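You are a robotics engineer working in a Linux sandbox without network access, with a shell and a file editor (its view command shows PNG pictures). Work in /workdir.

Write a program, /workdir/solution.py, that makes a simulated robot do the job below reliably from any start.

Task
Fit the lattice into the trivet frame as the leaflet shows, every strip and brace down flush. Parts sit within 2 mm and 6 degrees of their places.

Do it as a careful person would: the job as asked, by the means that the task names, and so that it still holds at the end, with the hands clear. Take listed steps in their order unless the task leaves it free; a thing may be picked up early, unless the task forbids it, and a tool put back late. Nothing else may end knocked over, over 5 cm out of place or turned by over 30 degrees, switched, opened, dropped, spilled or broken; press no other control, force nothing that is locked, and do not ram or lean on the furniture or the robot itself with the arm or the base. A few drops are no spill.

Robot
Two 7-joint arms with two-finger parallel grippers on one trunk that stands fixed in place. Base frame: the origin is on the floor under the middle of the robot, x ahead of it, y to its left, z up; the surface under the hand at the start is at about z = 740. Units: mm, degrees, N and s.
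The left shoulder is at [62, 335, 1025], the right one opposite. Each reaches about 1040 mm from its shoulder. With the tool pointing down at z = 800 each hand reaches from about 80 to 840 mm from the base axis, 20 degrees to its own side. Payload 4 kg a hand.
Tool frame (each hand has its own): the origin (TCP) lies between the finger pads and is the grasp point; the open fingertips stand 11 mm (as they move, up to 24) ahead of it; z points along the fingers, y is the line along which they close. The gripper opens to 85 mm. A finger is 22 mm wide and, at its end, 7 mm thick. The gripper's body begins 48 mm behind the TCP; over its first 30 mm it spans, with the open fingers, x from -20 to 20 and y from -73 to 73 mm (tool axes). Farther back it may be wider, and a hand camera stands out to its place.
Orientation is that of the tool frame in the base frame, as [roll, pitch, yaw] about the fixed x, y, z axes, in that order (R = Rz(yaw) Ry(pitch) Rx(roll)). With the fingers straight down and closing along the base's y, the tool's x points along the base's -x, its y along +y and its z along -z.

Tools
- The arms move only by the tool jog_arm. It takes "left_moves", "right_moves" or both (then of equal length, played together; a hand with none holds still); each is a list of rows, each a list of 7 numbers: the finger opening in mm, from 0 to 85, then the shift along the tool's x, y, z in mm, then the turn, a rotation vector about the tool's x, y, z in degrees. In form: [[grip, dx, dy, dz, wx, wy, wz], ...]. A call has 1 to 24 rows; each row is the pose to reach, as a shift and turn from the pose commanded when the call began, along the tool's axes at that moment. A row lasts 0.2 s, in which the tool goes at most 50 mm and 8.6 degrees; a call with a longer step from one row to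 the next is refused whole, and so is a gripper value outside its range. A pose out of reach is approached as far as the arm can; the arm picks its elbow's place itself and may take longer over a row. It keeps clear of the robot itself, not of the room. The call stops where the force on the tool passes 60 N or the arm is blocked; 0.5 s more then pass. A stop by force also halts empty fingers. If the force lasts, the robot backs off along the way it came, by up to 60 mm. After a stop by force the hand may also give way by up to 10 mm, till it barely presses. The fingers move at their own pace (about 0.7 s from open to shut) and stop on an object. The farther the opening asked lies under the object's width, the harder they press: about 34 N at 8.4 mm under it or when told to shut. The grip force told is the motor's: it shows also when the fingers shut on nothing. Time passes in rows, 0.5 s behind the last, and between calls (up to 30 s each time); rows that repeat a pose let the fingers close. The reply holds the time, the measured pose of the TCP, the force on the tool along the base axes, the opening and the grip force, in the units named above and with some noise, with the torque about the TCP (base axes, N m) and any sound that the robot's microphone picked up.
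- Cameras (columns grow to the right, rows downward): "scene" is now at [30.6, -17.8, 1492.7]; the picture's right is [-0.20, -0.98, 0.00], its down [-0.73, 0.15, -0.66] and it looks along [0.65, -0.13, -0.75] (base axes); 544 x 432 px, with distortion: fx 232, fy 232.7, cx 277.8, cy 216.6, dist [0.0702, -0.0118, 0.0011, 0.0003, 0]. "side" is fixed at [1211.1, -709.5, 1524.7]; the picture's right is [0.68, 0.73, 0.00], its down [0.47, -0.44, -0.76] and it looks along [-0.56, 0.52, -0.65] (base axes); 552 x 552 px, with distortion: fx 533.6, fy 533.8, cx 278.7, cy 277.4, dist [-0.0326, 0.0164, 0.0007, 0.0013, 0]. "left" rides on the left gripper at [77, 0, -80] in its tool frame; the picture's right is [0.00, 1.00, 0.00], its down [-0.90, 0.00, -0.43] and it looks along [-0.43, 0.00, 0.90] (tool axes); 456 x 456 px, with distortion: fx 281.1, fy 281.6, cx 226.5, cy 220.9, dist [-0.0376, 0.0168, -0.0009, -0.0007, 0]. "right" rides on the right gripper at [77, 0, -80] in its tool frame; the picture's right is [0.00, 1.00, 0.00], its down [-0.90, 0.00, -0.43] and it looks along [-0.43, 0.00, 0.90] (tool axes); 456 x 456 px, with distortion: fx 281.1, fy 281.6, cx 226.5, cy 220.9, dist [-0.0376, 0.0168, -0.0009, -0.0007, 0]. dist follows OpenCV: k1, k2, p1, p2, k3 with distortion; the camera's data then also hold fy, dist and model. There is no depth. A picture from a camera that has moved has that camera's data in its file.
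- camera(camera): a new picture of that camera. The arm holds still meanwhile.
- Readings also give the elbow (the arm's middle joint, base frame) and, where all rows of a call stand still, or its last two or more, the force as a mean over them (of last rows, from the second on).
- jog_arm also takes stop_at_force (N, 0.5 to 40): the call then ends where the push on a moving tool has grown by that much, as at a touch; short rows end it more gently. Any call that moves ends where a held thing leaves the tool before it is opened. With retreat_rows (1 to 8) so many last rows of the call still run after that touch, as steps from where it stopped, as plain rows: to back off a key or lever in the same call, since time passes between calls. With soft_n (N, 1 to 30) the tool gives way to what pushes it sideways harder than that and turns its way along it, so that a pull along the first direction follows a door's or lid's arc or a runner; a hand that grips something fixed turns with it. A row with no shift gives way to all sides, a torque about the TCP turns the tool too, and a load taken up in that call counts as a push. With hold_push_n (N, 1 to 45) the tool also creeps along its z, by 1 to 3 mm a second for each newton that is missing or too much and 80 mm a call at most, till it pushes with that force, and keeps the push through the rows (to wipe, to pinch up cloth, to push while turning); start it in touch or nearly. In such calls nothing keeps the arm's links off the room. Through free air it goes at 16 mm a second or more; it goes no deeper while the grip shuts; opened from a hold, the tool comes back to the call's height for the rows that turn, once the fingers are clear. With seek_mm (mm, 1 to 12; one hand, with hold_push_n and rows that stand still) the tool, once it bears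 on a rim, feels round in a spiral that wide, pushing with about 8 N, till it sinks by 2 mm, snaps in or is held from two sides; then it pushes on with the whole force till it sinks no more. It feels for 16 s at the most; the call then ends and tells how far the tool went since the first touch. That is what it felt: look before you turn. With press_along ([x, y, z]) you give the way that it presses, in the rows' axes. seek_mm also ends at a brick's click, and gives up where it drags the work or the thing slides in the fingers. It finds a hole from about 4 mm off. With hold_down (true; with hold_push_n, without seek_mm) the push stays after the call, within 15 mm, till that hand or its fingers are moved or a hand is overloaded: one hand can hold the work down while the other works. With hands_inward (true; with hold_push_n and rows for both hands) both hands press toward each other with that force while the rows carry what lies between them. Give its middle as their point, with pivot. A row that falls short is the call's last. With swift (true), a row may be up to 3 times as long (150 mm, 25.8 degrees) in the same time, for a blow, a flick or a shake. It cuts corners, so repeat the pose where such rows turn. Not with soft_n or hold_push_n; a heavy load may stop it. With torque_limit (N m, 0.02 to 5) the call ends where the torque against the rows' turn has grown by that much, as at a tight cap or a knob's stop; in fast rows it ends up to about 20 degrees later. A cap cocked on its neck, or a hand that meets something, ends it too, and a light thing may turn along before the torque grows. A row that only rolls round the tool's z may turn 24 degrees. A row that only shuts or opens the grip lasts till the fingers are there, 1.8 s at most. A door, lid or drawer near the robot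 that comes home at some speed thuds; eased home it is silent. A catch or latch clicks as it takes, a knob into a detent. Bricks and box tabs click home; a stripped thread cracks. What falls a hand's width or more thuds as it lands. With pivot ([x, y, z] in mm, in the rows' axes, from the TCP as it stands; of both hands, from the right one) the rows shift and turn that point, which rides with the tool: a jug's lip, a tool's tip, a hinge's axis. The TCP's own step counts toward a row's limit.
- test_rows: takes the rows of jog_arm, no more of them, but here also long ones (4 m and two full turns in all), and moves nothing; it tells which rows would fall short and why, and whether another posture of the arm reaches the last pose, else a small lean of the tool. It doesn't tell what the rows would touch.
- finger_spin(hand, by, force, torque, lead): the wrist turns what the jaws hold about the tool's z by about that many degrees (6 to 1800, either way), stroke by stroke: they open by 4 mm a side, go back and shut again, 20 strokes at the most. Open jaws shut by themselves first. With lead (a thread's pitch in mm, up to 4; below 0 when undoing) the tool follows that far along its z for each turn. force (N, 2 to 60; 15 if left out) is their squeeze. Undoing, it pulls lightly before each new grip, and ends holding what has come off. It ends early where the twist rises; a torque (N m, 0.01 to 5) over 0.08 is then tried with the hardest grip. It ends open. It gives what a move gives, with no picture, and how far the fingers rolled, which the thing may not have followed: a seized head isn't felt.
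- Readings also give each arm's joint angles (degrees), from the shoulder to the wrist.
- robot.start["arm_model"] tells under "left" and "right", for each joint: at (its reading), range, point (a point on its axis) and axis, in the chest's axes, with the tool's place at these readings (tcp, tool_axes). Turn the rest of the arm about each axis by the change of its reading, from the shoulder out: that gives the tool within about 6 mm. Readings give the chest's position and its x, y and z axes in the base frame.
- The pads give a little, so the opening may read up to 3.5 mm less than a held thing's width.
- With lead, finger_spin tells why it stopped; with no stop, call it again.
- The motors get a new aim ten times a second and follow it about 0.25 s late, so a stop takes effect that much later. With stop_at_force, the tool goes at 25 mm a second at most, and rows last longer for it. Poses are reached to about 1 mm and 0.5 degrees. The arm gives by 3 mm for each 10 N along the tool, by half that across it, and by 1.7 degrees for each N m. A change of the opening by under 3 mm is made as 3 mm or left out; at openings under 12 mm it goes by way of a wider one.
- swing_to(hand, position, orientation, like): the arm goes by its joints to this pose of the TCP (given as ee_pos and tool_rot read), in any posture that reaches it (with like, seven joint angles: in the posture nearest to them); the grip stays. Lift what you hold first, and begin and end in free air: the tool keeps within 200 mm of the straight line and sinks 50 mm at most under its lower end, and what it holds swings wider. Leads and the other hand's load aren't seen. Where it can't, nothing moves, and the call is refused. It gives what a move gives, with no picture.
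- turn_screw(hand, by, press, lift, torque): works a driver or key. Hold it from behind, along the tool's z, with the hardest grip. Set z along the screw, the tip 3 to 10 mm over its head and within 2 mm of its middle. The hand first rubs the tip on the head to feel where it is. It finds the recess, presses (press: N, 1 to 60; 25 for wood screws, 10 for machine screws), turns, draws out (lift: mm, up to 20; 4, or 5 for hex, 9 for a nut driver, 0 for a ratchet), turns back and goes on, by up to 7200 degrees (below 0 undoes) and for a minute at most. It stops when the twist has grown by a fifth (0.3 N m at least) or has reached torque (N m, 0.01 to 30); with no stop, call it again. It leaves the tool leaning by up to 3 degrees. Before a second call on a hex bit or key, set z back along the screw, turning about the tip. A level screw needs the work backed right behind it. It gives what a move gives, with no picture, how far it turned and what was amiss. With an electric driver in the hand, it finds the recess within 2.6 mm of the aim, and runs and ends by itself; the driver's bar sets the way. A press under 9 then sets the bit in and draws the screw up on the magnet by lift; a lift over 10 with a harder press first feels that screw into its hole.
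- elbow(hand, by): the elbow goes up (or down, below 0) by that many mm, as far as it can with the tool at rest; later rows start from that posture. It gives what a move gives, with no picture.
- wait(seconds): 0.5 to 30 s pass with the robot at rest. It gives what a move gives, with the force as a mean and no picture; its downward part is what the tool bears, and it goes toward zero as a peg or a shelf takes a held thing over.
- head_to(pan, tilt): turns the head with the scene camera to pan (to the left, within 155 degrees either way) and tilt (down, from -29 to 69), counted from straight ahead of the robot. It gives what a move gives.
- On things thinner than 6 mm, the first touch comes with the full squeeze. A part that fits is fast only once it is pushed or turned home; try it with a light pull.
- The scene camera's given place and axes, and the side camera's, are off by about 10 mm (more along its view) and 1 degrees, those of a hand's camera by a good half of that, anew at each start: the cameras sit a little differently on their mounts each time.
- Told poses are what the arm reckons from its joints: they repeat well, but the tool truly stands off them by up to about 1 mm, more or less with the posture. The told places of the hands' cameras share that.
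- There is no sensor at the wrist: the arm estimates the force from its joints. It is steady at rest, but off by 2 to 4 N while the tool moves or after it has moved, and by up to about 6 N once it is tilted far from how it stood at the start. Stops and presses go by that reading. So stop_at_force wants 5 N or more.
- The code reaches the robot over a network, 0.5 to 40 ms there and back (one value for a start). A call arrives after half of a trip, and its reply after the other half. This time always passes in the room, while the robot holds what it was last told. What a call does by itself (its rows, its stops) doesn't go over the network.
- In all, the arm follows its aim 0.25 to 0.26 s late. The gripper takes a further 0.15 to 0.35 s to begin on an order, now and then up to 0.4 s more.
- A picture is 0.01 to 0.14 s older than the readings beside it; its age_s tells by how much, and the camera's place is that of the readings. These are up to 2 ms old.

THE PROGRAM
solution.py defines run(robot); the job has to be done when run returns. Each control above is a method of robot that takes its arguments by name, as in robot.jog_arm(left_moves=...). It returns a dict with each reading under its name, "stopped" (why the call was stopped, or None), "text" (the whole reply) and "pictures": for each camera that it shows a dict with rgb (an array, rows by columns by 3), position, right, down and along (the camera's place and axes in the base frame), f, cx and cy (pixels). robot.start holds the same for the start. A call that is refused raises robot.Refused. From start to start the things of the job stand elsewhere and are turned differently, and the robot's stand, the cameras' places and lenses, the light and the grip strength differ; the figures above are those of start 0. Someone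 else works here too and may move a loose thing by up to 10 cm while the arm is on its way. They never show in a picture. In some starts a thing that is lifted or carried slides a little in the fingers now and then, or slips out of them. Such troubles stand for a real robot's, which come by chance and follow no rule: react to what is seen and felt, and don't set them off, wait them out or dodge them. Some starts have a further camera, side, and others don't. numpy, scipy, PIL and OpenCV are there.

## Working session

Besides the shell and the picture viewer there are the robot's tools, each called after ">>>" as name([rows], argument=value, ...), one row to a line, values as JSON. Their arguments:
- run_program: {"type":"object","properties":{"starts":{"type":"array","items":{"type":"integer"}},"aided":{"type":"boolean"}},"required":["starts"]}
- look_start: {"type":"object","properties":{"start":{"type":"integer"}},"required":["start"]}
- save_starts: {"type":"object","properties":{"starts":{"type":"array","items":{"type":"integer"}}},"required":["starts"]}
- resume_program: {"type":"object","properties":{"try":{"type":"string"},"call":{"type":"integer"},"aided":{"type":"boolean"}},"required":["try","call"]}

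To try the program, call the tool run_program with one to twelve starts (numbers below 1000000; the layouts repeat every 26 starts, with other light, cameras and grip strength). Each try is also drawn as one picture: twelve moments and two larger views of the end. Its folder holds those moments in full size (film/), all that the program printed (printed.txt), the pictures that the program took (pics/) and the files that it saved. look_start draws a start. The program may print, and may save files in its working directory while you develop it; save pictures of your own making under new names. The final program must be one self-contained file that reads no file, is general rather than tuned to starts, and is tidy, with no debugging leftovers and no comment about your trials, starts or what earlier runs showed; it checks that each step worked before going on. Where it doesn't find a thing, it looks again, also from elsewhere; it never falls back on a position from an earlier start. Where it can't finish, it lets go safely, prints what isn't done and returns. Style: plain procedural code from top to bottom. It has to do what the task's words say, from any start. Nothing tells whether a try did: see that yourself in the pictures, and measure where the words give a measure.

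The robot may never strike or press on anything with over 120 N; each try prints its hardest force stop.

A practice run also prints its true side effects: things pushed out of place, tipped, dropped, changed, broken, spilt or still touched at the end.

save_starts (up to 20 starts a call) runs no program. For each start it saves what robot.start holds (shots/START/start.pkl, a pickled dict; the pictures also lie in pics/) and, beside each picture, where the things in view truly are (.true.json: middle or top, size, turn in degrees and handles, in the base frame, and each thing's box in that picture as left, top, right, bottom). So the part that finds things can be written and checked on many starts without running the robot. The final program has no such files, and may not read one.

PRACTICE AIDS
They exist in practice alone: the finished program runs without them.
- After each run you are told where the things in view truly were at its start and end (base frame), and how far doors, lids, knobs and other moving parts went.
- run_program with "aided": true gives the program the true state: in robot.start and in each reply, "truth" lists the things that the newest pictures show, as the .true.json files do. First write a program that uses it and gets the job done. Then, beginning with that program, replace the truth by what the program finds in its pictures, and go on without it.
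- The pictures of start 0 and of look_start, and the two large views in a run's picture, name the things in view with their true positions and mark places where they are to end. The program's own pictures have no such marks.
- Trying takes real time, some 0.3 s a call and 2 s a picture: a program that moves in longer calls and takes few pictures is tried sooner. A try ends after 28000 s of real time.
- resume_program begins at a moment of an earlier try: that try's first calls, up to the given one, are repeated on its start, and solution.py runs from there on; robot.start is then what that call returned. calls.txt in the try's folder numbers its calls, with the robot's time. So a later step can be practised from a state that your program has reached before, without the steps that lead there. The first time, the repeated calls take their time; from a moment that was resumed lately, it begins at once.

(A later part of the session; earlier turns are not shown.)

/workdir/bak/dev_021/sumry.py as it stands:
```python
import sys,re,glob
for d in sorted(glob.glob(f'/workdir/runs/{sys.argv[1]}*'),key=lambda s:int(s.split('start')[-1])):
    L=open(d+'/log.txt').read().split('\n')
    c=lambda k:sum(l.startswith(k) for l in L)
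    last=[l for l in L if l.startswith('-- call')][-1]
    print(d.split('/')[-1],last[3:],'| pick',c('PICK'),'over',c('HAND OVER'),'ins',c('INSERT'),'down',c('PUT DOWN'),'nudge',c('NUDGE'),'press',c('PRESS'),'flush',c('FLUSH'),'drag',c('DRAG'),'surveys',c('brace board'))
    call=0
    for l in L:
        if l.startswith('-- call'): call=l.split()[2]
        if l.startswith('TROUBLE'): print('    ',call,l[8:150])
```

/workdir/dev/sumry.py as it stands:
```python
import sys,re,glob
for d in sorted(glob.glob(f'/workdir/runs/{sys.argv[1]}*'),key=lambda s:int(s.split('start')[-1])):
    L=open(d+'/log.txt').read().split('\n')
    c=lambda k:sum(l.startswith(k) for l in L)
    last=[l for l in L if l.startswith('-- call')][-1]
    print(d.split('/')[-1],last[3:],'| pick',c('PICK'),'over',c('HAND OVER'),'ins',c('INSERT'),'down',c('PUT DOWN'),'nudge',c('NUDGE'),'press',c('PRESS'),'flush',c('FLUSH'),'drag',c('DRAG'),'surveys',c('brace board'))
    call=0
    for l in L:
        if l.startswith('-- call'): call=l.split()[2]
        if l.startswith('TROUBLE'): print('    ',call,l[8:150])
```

```bash
cd /workdir && ls && ls dev && wc -l dev/[a-h]_*.py && cp -r dev bak/dev_022 && ls runs | tail -20
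```

```text
__pycache__
bak
base0.py
dev
lib_dev.py
m0.png
m1.png
m2.png
pics
runs
shots
solution.py
start0
v.png
v2.png
a_geo.py
b_arm.py
c_vis.py
c_vis2.py
d_scan.py
dbg.py
dims.py
e_plan.py
ed.py
f_act.py
g0.py
g_run.py
m1.py
mk.sh
mock.py
off.py
picks.py
res.sh
sumry.py
t1.py
t10.py
t11.py
t12.py
t13.py
t14.py
t15.py
t16.py
t17.py
t18.py
t19.py
t2.py
t20.py
t21.py
t3.py
t4.py
t5.py
t6.py
t7.py
t8.py
t9.py
undef.py
x1.py
x2.py
x21.py
x3.py
x4.py
x5.py
xr.py
   273 dev/a_geo.py
   292 dev/b_arm.py
   317 dev/c_vis.py
   218 dev/c_vis2.py
   191 dev/d_scan.py
   311 dev/e_plan.py
   445 dev/f_act.py
   170 dev/g_run.py
  2217 total
019_start3
019_start4
019_start5
020_start4
021_start11
021_start14
021_start17
021_start18
021_start25
021_start6
021_start7
021_start9
022_start10
022_start12
022_start14
022_start15
022_start2
022_start20
022_start24
022_start25
```

```bash
cd /workdir && export OMP_NUM_THREADS=1 && python3 dev/sumry.py 022 | head -150
```

```text
022_start2 call 968 t 1274.4 cpu 111 MB 253 | pick 16 over 2 ins 14 down 1 nudge 0 press 0 flush 1 drag 2 surveys 2
     383 a cross is no longer where it was 
022_start10 call 1003 t 1426.6 cpu 112 MB 245 | pick 15 over 4 ins 15 down 1 nudge 1 press 0 flush 1 drag 2 surveys 1
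     878 the brace has slid too far in the fingers 
022_start12 call 941 t 1215.7 cpu 82 MB 244 | pick 15 over 3 ins 14 down 0 nudge 0 press 0 flush 2 drag 2 surveys 1
     255 a part slipped out of the right hand 
022_start14 call 810 t 1172.7 cpu 96 MB 242 | pick 15 over 2 ins 14 down 0 nudge 1 press 0 flush 1 drag 0 surveys 1
     206 a part slipped out of the left hand 
022_start15 call 1055 t 1468.6 cpu 113 MB 248 | pick 17 over 6 ins 14 down 0 nudge 2 press 0 flush 1 drag 2 surveys 1
     294 a part slipped out of the right hand 
     391 a part slipped out of the right hand 
     793 the fingers missed a brace 
022_start20 call 889 t 1227.3 cpu 86 MB 248 | pick 14 over 1 ins 14 down 0 nudge 0 press 0 flush 3 drag 2 surveys 1
022_start24 call 1279 t 1818.5 cpu 164 MB 315 | pick 15 over 3 ins 16 down 1 nudge 4 press 1 flush 3 drag 2 surveys 3
     737 the brace has slid too far in the fingers 
     1149 the brace did not go in 
022_start25 call 1117 t 1659.5 cpu 230 MB 313 | pick 15 over 5 ins 14 down 0 nudge 2 press 0 flush 0 drag 1 surveys 4
     522 a part slipped out of the left hand 
     824 a brace is no longer where it was 
     1092 no hand can get at a brace 
     1097 no hand can get at a brace 
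     1099 no hand can get at a brace 
     1101 no hand can get at a brace 
     1103 no hand can get at a brace 
     1105 no hand can get at a brace 
     1107 no hand can get at a brace 
     1109 no hand can get at a brace 
     1111 no hand can get at a brace 
     1113 no hand can get at a brace 
     1115 no hand can get at a brace 
     1117 no hand can get at a brace 
```

```bash
cd /workdir && cat dev/a_geo.py dev/b_arm.py
```

```text
"""Fit the lattice into the trivet frame: three bearers, three cross strips, eight braces.

Units are mm, degrees and N. Poses are 4 x 4 matrices in the base frame. A part's own axes are
x along its length, y across its thickness and z up as it sits in the frame. The frame's own x
runs along the bearers, and its origin lies on the bench under its middle.
"""
from types import SimpleNamespace as Thing

import cv2
import numpy as np
from numpy.linalg import inv, norm
from scipy.optimize import least_squares
from scipy.spatial.transform import Rotation

HANDS = ("left", "right")
OTHER = {"left": "right", "right": "left"}
SIDE = {"left": 1, "right": -1}
UP = np.array([0.0, 0.0, 1.0])
BENCH = 740.0
RIM = 28.0
PITCH = 46.0
NOTCH = 6.4
EASED = 0.15
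HALF = {"bearer": np.array([93.5, 3.0, 9.0]),
        "cross": np.array([93.5, 3.0, 9.0]),
        "brace": np.array([28.0, 2.5, 9.0])}


# ---------------------------------------------------------------- poses and boxes

def pose(shift=(0, 0, 0), turn=(0, 0, 0)):
    """Pose, or array of poses, from a shift and a rotation vector."""
    shift, turn = np.broadcast_arrays(np.asarray(shift, float), np.asarray(turn, float))
    T = np.zeros(shift.shape[:-1] + (4, 4))
    R = Rotation.from_rotvec(np.radians(turn).reshape(-1, 3)).as_matrix()
    T[..., :3, :3] = R.reshape(T.shape[:-2] + (3, 3))
    T[..., :3, 3] = shift
    T[..., 3, 3] = 1
    return T


def axes_pose(x, y, z, origin):
    x, y, z, origin = np.broadcast_arrays(x, y, z, origin)
    T = np.zeros(x.shape[:-1] + (4, 4))
    T[..., :3, :] = np.stack([x, y, z, origin], -1)
    T[..., 3, 3] = 1
    return T


def offset(A, B):
    """Shift and rotation vector that lead from A to B, in A's axes."""
    D = inv(A) @ B
    turn = Rotation.from_matrix(D[..., :3, :3].reshape(-1, 3, 3)).as_rotvec(degrees=True)
    return np.concatenate([D[..., :3, 3], turn.reshape(D.shape[:-2] + (3,))], -1)


def nudged(T, step):
    return T @ pose(step[..., :3], step[..., 3:])


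def raised(T, height):
    return pose(np.multiply.outer(height, UP)) @ T


def apply(T, points):
    return np.asarray(points, float) @ T[:3, :3].T + T[:3, 3]


def unit(v):
    return v / np.maximum(norm(v, axis=-1, keepdims=True), 1e-9)


def dot(a, b):
    return (a * b).sum(-1)


def grid(*values):
    """All combinations of the given values, one per row."""
    return np.stack(np.meshgrid(*values, indexing="ij"), -1).reshape(-1, len(values)).astype(float)


def boxes(*spans):
    """Boxes from (x0, x1, y0, y1, z0, z1). Each is five rows: three axes, middle, half sizes."""
    spans = np.array(spans, float).reshape(-1, 3, 2)
    B = np.zeros((len(spans), 5, 3))
    B[:, :3] = np.eye(3)
    B[:, 3] = spans.mean(2)
    B[:, 4] = np.abs(spans[..., 1] - spans[..., 0]) / 2
    return B


def placed(T, B):
    """The boxes B carried by a pose, or by each of an array of poses."""
    out = np.empty(T.shape[:-2] + B.shape)
    out[..., :4, :] = B[:, :4] @ np.swapaxes(T[..., None, :3, :3], -1, -2)
    out[..., 3, :] += T[..., None, :3, 3]
    out[..., 4, :] = B[:, 4]
    return out


def grown(B, margin):
    B = B.copy()
    B[..., 4, :] += margin
    return B


def clearance(A, B, enough=8.0):
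    """Gap, up to `enough`, between the boxes B and each of the sets of boxes A; below 0 they overlap."""
    out = np.full(len(A), enough)
    for first in range(0, len(A) if len(B) else 0, 200):
        some = A[first:first + 200]
        apart = some[:, :, None, 3] - B[:, 3]
        outside = np.maximum(np.abs(np.einsum("knmj,mij->knmi", apart, B[:, :3])) - B[:, 4], 0)
        k, n, m = np.nonzero(norm(outside, axis=-1) < norm(some[:, :, 4], axis=-1)[..., None] + enough)
        a, b = some[k, n], B[m]
        skew = np.cross(a[:, :3, None], b[:, None, :3]).reshape(-1, 9, 3)
        axes = np.concatenate([a[:, :3], b[:, :3], skew], 1)
        gaps = np.abs(axes @ apart[k, n, m][..., None])
        for box in (a, b):
            gaps -= np.abs(axes @ box[:, :3].transpose(0, 2, 1)) @ box[:, 4, :, None]
        length = norm(axes, axis=-1)
        gaps = np.where(length > 1e-3, gaps[..., 0] / np.maximum(length, 1e-3), -np.inf)
        np.minimum.at(out, first + k, gaps.max(1, initial=-np.inf))
    return out


def hidden(eye, points, B):
    """Which points lie behind or in one of the boxes, seen from `eye`."""
    out = np.zeros(len(points), bool)
    if len(points) == 0 or len(B) == 0:
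        return out
    rays = (points - eye).astype(np.float32)
    middle = unit(rays.mean(0))
    spread = np.arccos(np.clip((unit(rays) @ middle).min(), -1, 1))
    away = norm(B[:, 3] - eye, axis=1)
    size = np.arcsin(np.minimum(norm(B[:, 4], axis=1) / away, 1))
    size[size > 1.57] = np.pi
    for box in B[np.arccos(np.clip(unit(B[:, 3] - eye) @ middle, -1, 1)) < spread + size]:
        start = (box[:3] @ (eye - box[3])).astype(np.float32)[:, None]
        speed = box[:3].astype(np.float32) @ rays.T + np.float32(1e-6)
        half = np.copysign(box[4].astype(np.float32)[:, None], speed)
        enter, leave = ((-half - start) / speed).max(0), ((half - start) / speed).min(0)
        out |= (enter < leave) & (enter < 1) & (leave > 0)
    return out


# ---------------------------------------------------------------- shapes of the things

def edge_samples(a, b, normals, widths, spacing):
    """Rows of point, direction, the two faces' normals and their widths, along the edge a-b."""
    length = norm(b - a)
    count = max(1, int(length / spacing))
    inset = min(1.0, length / 4)
    along = inset + (length - 2 * inset) * (np.arange(count) + 0.5) / count
    rest = np.concatenate([unit(b - a), *normals, widths])
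    return np.hstack([a + along[:, None] * unit(b - a), np.tile(rest, (count, 1))])


def prism_edges(outline, axis, low, high, spacing, top_only=False):
    """Edge samples of an anticlockwise outline that is drawn out from low to high along an axis."""
    basis = np.roll(np.eye(3), -axis - 1, 0)
    corners = np.array(outline, float) @ basis[:2]
    along = basis[2]
    sides = np.roll(corners, -1, 0) - corners
    normals, lengths = unit(np.cross(sides, along)), norm(sides, axis=1)
    rows = []
    for i, corner in enumerate(corners):
        for level, sign in ((high, 1),) if top_only else ((high, 1), (low, -1)):
            a = corner + level * along
            widths = (high - low, 6.0 if axis == 2 else 18.0)
            short = spacing / 2 if lengths[i] < 20 else spacing
            rows.append(edge_samples(a, a + sides[i], (normals[i], sign * along), widths, short))
        if not top_only and np.cross(sides[i - 1], sides[i]) @ along > 0:
            rows.append(edge_samples(corner + low * along, corner + high * along,
                                     (normals[i - 1], normals[i]), (lengths[i - 1], lengths[i]), spacing / 2))
    return np.vstack(rows)


def notched(start, end, level, depth):
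    """Corners of a side that runs from start to end and has the three notches."""
    way = np.sign(end - start)
    corners = [(start, level)]
    for middle in way * PITCH * np.array([-1, 0, 1]):
        a, b = middle - way * NOTCH / 2, middle + way * NOTCH / 2
        corners += [(a, level), (a, level + depth), (b, level + depth), (b, level)]
    return corners + [(end, level)]


def between_notches(half):
    cuts = [-half] + [k * PITCH + s * NOTCH / 2 for k in (-1, 0, 1) for s in (-1, 1)] + [half]
    return list(zip(cuts[::2], cuts[1::2]))


def rectangle(x, y):
    return [(x, -y), (x, y), (-x, y), (-x, -y)]


# The leaflet's origin is the middle of its lower edge and it faces along x; its sheet leans back.
LEAFLET_FACE = pose(turn=(0, 62, 0)) @ pose(turn=(0, 0, 90))


def board_shape(half, rail, along, across, high):
    """A board with pairs of rails, `rail` long, at the given places."""
    rails = [(x, y + side * 6.0) for x in (-along, along) for y in across for side in (-1, 1)]
    outlines = [np.add(rectangle(rail / 2, 2.2), middle) for middle in rails]
    return {"half": half,
            "edges": np.vstack([prism_edges(rectangle(*half), 2, 0, 11, 4.0, True)]
                               + [prism_edges(outline, 2, 11, high, 12.0, True) for outline in outlines]),
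            "solid": boxes((-half[0], half[0], -half[1], half[1], 0, 11),
                           *[(x - rail / 2, x + rail / 2, y - 2.2, y + 2.2, 11, high) for x, y in rails])}


def build_shapes():
    end, thick, high = HALF["bearer"]
    shoulder = 88.5
    bearer = [(-end, -high), (end, -high)] + notched(end, -end, high, -high - 0.25)
    cross = notched(-shoulder, shoulder, -high, high + 0.25) + [
        (shoulder, 0.4), (end, 0.4), (end, high), (-end, high), (-end, 0.4), (-shoulder, 0.4)]
    tip, web, _ = HALF["brace"]
    brace = [(tip, 0), (tip - web, web), (web - tip, web), (-tip, 0), (web - tip, -web), (tip - web, -web)]
    wall = notched(89, -89, -89, -5)[:-1]
    opening = [corner for q in range(4) for corner in apply(pose(turn=(0, 0, -90 * q)), np.c_[wall, np.zeros(len(wall))])[:, :2]]
    side = boxes((94, 103, -103, 103, 0, RIM), *[(89, 94, a, b, 0, RIM) for a, b in between_notches(94)])
    point = web / np.sqrt(2)
    points = placed(pose([(tip - web, 0, 0), (web - tip, 0, 0)], (0, 0, 45)), boxes((-point, point, -point, point, -high, high)))
    return {
        "bearer": {"edges": prism_edges([(z, x) for x, z in bearer[::-1]], 1, -thick, thick, 3.0),
                   "solid": boxes((-end, end, -thick, thick, -high, 0),
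                                  *[(a, b, -thick, thick, -high, high) for a, b in between_notches(end)])},
        "cross": {"edges": prism_edges([(z, x) for x, z in cross[::-1]], 1, -thick, thick, 3.0),
                  "solid": boxes((-end, end, -thick, thick, 0, high),
                                 *[(a, b, -thick, thick, -high, high) for a, b in between_notches(shoulder)])},
        "brace": {"edges": prism_edges(brace, 2, -high, high, 2.0),
                  "solid": np.vstack([boxes((web - tip, tip - web, -web, web, -high, high)), points[:, 0]])},
        "frame": {"edges": np.vstack([prism_edges(rectangle(103, 103), 2, 0, RIM, 3.0, True),
                                      prism_edges(opening, 2, 10, RIM, 3.0, True)]),
                  "solid": np.vstack([boxes((-103, 103, -103, 103, 0, 10)),
                                      *placed(pose(turn=np.outer(range(4), 90 * UP)), side)])},
        "strip board": board_shape((115, 135), 22, 67.5, 44 * np.arange(-2.5, 3), 17),
        "brace board": board_shape((100, 105), 40, 48, 50 * np.arange(-1.5, 2), 16),
        "leaflet": {"solid": np.vstack([placed(LEAFLET_FACE, boxes((-210, 210, 0, 297, -5, 0))),
                                        placed(LEAFLET_FACE, boxes((-130, 130, 0, 150, -90, 0))),
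                                        boxes((-195, -60, -210, 210, 0, 180))])},
    }


SHAPES = build_shapes()


def build_slots():
    """The parts' places in the frame, with the leaflet's step for each."""
    lines = PITCH * np.array([0, -1, 1])
    slots = [Thing(kind="bearer", step=2, pose=pose((0, y, 19))) for y in lines]
    slots += [Thing(kind="cross", step=3, pose=pose((x, 0, 19), (0, 0, 90))) for x in lines]
    for step, sx in ((4, -1), (5, 1)):
        slots += [Thing(kind="brace", step=step, pose=pose((sx * x, sy * y, 19), (0, 0, -45 * sx * sy)))
                  for sy in (-1, 1) for x, y in ((69, 23), (23, 69))]
    for slot in slots:
        slot.filled, slot.failures = False, 0
    return slots


def work_shape(job):
    """The frame with the parts that sit in it, as one shape."""
    edges, solid = [SHAPES["frame"]["edges"]], [SHAPES["frame"]["solid"]]
    for slot in job.slots:
        if slot.filled:
            E = SHAPES[slot.kind]["edges"]
            E = E[apply(slot.pose, E[:, :3])[:, 2] > RIM - 0.1][::2]
            turned = (E[:, 3:12].reshape(-1, 3) @ slot.pose[:3, :3].T).reshape(-1, 9)
            edges.append(np.c_[apply(slot.pose, E[:, :3]), turned, E[:, 12:]])
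            solid.append(placed(slot.pose, SHAPES[slot.kind]["solid"]))
    return {"edges": np.vstack(edges), "solid": np.vstack(solid)}


# ---------------------------------------------------------------- the hands and arms

UPPER_ARM, FOREARM, WRIST = 420.8, 314.4, 309.5
LONGEST = 724.0
SWIVEL = np.radians(20.0)


def fingertip(opening):
    """How far the fingertips stand ahead of the TCP."""
    return np.sqrt(57.5 ** 2 - (opening / 2 - 5.6) ** 2) - 33.1


def finger_boxes(opening):
    h, tip = opening / 2, fingertip(opening)
    spans = [(-22, 22, -h - 33, h + 33, -98, -56)]
    for s in (-1, 1):
        spans += [(-11, 11, s * h, s * (h + 7.5), tip - 38, tip),
                  (-14, 14, s * (h + 1), s * (h + 15), tip - 52, tip - 17),
                  (-20, 20, s * (h + 1), s * (h + 33), tip - 72, tip - 42)]
    return boxes(*spans)


def hand_boxes(opening):
    body = boxes((-22, 22, -48, 48, -98, -48), (-46, 46, -46, 46, -WRIST - 40, -88),
                 (40, 85, -48, 48, -205, -160), (40, 108, -25, 25, -125, -81))
    return np.vstack([finger_boxes(opening), body])


def tool_pose(job, hand):
    turn = Rotation.from_euler("xyz", job.read[hand + "_tool_rot"], degrees=True)
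    return pose(job.read[hand + "_ee_pos"], turn.as_rotvec(degrees=True))


def arm_points(job, hand, T):
    """Shoulder, elbow and wrist for tool poses T, with the elbow up and swung out a little."""
    shoulder = job.shoulder[hand]
    wrist = T[..., :3, 3] - WRIST * T[..., :3, 2]
    span = np.minimum(norm(wrist - shoulder, axis=-1, keepdims=True), UPPER_ARM + FOREARM - 0.5)
    along = unit(wrist - shoulder)
    left = unit(np.cross(UP, along))
    bend = np.cos(SWIVEL) * np.cross(along, left) + SIDE[hand] * np.sin(SWIVEL) * left
    foot = (UPPER_ARM ** 2 - FOREARM ** 2 + span ** 2) / (2 * span)
    return shoulder, shoulder + foot * along + np.sqrt(np.maximum(UPPER_ARM ** 2 - foot ** 2, 0)) * bend, wrist


def posture(job, hand, T):
    """Shoulder-to-wrist distance and the three wrist angles that tool poses T ask for."""
    shoulder, elbow, wrist = arm_points(job, hand, T)
    forearm, z = unit(wrist - elbow), T[..., :3, 2]
    elbow_axis = unit(np.cross(elbow - shoulder, forearm))
    wrist_axis = unit(np.cross(forearm, z))
    roll = np.arctan2(dot(np.cross(elbow_axis, wrist_axis), forearm), dot(elbow_axis, wrist_axis))
    bend = np.arccos(np.clip(dot(forearm, z), -1, 1))
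    twist = np.arctan2(dot(wrist_axis, -T[..., :3, 0]), dot(wrist_axis, -T[..., :3, 1]))
    return norm(wrist - shoulder, axis=-1), np.degrees(roll), np.degrees(bend), np.degrees(twist)


def room_in_joints(job, hand, T, most_twist=152.0):
    """How far the arm stays from its limits and its stretched postures; below 0 T is not to be used."""
    span, roll, bend, twist = posture(job, hand, T)
    return np.min([LONGEST - span, (span - 330) / 3, 110 - np.abs(roll), bend - 20, 108 - bend, most_twist - np.abs(twist)], 0)


def link_boxes(job, hand, T):
    """Boxes round the forearm and the upper arm."""
    shoulder, elbow, wrist = arm_points(job, hand, T)
    links = []
    for end, length in ((wrist, FOREARM + 40), (shoulder, UPPER_ARM - 80)):
        z = unit(end - elbow)
        y = unit(np.cross(UP, z))
        links.append(placed(axes_pose(np.cross(y, z), y, z, elbow), boxes((-50, 50, -50, 50, -50, length))))
    return np.concatenate(links, -3)


def arm_boxes(job, hand, T, opening):
    """Boxes round the hand, the arm and what the hand holds, for an array of tool poses."""
    carried = hand_boxes(opening)
    if job.held[hand]:
        carried = np.vstack([carried, part_box(job.held[hand])])
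    return np.concatenate([placed(T, carried), link_boxes(job, hand, T)], -3)


def part_box(part):
    return placed(part.pose, boxes(np.outer(HALF[part.kind], (-1, 1))))


def fixed_things(job):
    """Boxes of the boards, the frame and what sits in it."""
    B = [boxes()] + [placed(board.pose, SHAPES[board.kind]["solid"]) for board in job.boards]
    if job.frame is not None:
        B.append(placed(job.frame, work_shape(job)["solid"]))
    return np.vstack(B)


def loose_things(job, but=None):
    return np.vstack([boxes()] + [part_box(part) for part in job.loose if part is not but])


def leaflet_boxes(job, margin=0.0):
    return boxes() if job.leaflet is None else grown(placed(job.leaflet, SHAPES["leaflet"]["solid"]), margin)


def surroundings(job, but=None):
    """Boxes of all that the hands must not touch, leaving out the part `but`."""
    bench = boxes((-500, 1500, -1500, 1500, 0, job.bench))
    return np.vstack([bench, leaflet_boxes(job, 12), fixed_things(job), loose_things(job, but)])


def arm_now(job, hand):
    return arm_boxes(job, hand, tool_pose(job, hand), job.read[hand + "_grip_width"])


# ---------------------------------------------------------------- moving

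class Trouble(Exception):
    """A step did not work out; the text says which."""


def take_readings(job, reply):
    job.read.update({name: value for name, value in reply.items() if name != "pictures"})


def jog(job, hand, poses, **options):
    """Leads the tool through the poses, one row each. Returns why it was stopped, if it was."""
    poses = list(poses)
    while poses:
        some, poses = poses[:24], poses[24:]
        rows = [[float(job.opening[hand])] + row for row in offset(job.aim[hand], np.array(some)).tolist()]
        try:
            reply = job.robot.jog_arm(**{hand + "_moves": rows}, **options)
        except job.robot.Refused as refusal:
            raise Trouble(f"the {hand} arm refused a move: {refusal}")
        take_readings(job, reply)
        stopped = reply["stopped"]
        job.aim[hand] = tool_pose(job, hand) if stopped else some[-1]
        for holder in HANDS:
            empty = job.read[holder + "_grip_width"] < job.opening[holder] + 1.3
            if job.held[holder] and (empty or holder == hand and "left the tool" in (stopped or "")):
                job.held[holder], job.last_seen = None, job.aim[holder][:3, 3]
                raise Trouble(f"a part slipped out of the {holder} hand")
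        if stopped:
            log("STOP", stopped)
            return stopped
    return None


def correct_aim(job, hand):
    """Draws the reckoned aim toward the readings; for a tool that is free and at rest."""
    miss = offset(job.aim[hand], tool_pose(job, hand))
    far = norm(miss[:3]) > 2 or norm(miss[3:]) > 0.8
    job.aim[hand] = nudged(job.aim[hand], miss * (1.0 if far else 0.3))


def line(A, B, step=30.0, turn=6.0):
    """Poses from just after A to B, at most `step` and `turn` apart."""
    way = offset(A, B)
    count = int(max(norm(way[:3]) / step, norm(way[3:]) / turn)) + 1
    return list(nudged(A, np.outer(np.arange(1, count + 1) / count, way)))


def slide(job, hand, goal, step=30.0, **options):
    """Straight move to `goal` that ends at rest."""
    return jog(job, hand, line(job.aim[hand], goal, step) + [goal], **options)


def set_opening(job, hand, opening):
    job.opening[hand] = opening
    jog(job, hand, [job.aim[hand]] * 2)
    return job.read[hand + "_grip_width"]


def from_stance(stance):
    """Tool poses from rows of x, y, z, lean (a level rotation vector) and heading."""
    none = np.zeros(stance.shape[:-1] + (1,))
    lean = pose(stance[..., :3], np.concatenate([stance[..., 3:5], none], -1))
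    return lean @ pose(turn=np.concatenate([none, none, stance[..., 5:]], -1)) @ pose(turn=(180, 0, 0))


def to_stance(T):
    lean = unit(np.cross(-UP, T[:3, 2])) * np.degrees(np.arccos(np.clip(-T[2, 2], -1, 1)))
    x = pose(turn=-lean)[:3, :3] @ T[:3, 0]
    return np.r_[T[:3, 3], lean[:2], np.degrees(np.arctan2(x[1], x[0]))]


def route(stances):
    """Tool poses, a row's length apart, along straight legs between stances."""
    legs = []
    for a, b in zip(stances, stances[1:]):
        count = int(max(norm(b[:3] - a[:3]) / 32, norm(b[3:] - a[3:]) / 7)) + 1
        legs.append(a + np.outer(np.arange(1, count + 1) / count, b - a))
    return from_stance(np.vstack(legs))


def plan_route(job, hand, goal):
    """The shortest found way to `goal` that keeps within the joints' ranges and clear of everything."""
    start = job.aim[hand]
    ends = np.array([start, goal])
    opening = max(job.opening[hand], job.read[hand + "_grip_width"])
    things = np.vstack([surroundings(job), grown(arm_now(job, OTHER[hand]), 12)])
    least_gap = min(10.0, clearance(arm_boxes(job, hand, ends, opening), things, 12.0).min() - 1)
    least_room = min(0.0, room_in_joints(job, hand, ends, 360).min()) - 4
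    wound = SIDE[hand] * job.read[hand + "_joint angles"][6]
    a, b = to_stance(start), to_stance(goal)
    headings = b[5] + 360 * np.array([-1, 0, 1])
    choices = []
    for heading in headings[np.abs(headings - a[5]) < 380]:
        end = np.r_[b[:5], heading]
        choices.append([a, end])
        for trial in range(150):
            detour = np.r_[job.random.normal(0, (70, 70, 60)), 0, 0, 0] * (0.3 + trial / 100) + (0, 0, 30, 0, 0, 0)
            shares = ((0.5,), (0.15, 0.85), (0.0, 1.0))[trial % 3]
            vias = [a + share * (end - a) + detour for share in shares]
            for via in vias:
                via[3:5] *= job.random.choice((1.0, 0.5, 0.0))
            choices.append([a, *vias, end])
    choices.sort(key=lambda stances: norm(np.diff(stances, axis=0) * (1, 1, 1, 3, 3, 2), axis=1).sum())
    for stances in choices:
        poses = route(stances)
        twist = np.unwrap(np.r_[wound, posture(job, hand, poses)[3]], period=360)
        if abs(twist[-1]) > 175 or np.abs(twist).max() > max(165, abs(twist[1]) + 3):
            continue
        if room_in_joints(job, hand, poses, 360).min() < least_room:
            continue
        if clearance(arm_boxes(job, hand, poses, opening), things, 12.0).min() >= least_gap:
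            return poses
    return None


def lift_elbow(job, hand):
    """Raises the elbow where it has sagged, so that the upper arm stays clear of the leaflet."""
    sag = arm_points(job, hand, tool_pose(job, hand))[1][2] - job.read[hand + "_elbow"][2]
    if sag > 14:
        before = tool_pose(job, hand), job.read[hand + "_elbow"][2], job.read["clock"]; log("  elbow", hand, round(sag))
        try:
            take_readings(job, job.robot.elbow(hand=hand, by=float(sag)))
        except job.robot.Refused as refusal:
            print(f"The {hand} elbow stays as it is: {refusal}")
        log("    rose", round(job.read[hand + "_elbow"][2] - before[1]), offset(before[0], tool_pose(job, hand)), round(job.read["clock"] - before[2], 1), job.read["stopped"])


def follow(job, hand, poses):
    """Goes along a route through free air; near the leaflet in short stretches, minding the elbow."""
    near = clearance(link_boxes(job, hand, poses), leaflet_boxes(job), 150.0).min() < 150
    for stretch in np.array_split(poses, (len(poses) - 1) // (6 if near else 23) + 1):
        stopped = jog(job, hand, list(stretch) + [stretch[-1]])
        miss = offset(stretch[-1], tool_pose(job, hand))
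        if stopped or norm(miss[:3]) > 6 or norm(miss[3:]) > 3:
            job.aim[hand] = tool_pose(job, hand)
            raise Trouble(f"the {hand} hand did not arrive: {stopped}")
        lift_elbow(job, hand)
    correct_aim(job, hand)


def effort(job, hand, T):
    """A rough measure, in mm, of the way from where the hand is to each of the poses T."""
    here = tool_pose(job, hand)
    twist = posture(job, hand, T)[3] - SIDE[hand] * job.read[hand + "_joint angles"][6]
    return norm(T[..., :3, 3] - here[:3, 3], axis=-1) + 200 * norm(T[..., :3, 2] - here[:3, 2], axis=-1) + 2 * np.abs(twist)


def park(job, hand):
    """Takes a hand out to its own side, where it is in nobody's way."""
    if SIDE[hand] * job.read[hand + "_ee_pos"][1] > 510 and job.read[hand + "_ee_pos"][2] > 940:
        return
    T = from_stance(grid([520], [SIDE[hand] * 540], [960], [0], [0], np.arange(-180, 180, 20)))
    T = T[room_in_joints(job, hand, T, 110) > 0]
    for goal in T[np.argsort(effort(job, hand, T))[:6:2]]:
        poses = plan_route(job, hand, goal)
        if poses is not None:
            return follow(job, hand, poses)
    raise Trouble(f"no clear way to the side for the {hand} hand")


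def make_room(job, hand, poses):
    """Parks the other hand if it is near where `hand` is to work."""
    if clearance(arm_boxes(job, hand, np.array(poses), job.opening[hand]), arm_now(job, OTHER[hand]), 40.0).min() < 35:
        park(job, OTHER[hand])


def travel(job, hand, goal):
    poses = plan_route(job, hand, goal)
    if poses is None and not job.held[OTHER[hand]]:
        park(job, OTHER[hand])
        poses = plan_route(job, hand, goal)
    if poses is None:
        park(job, hand)
        poses = plan_route(job, hand, goal)
    if poses is None:
        raise Trouble(f"no clear way for the {hand} hand")
    follow(job, hand, poses)
```

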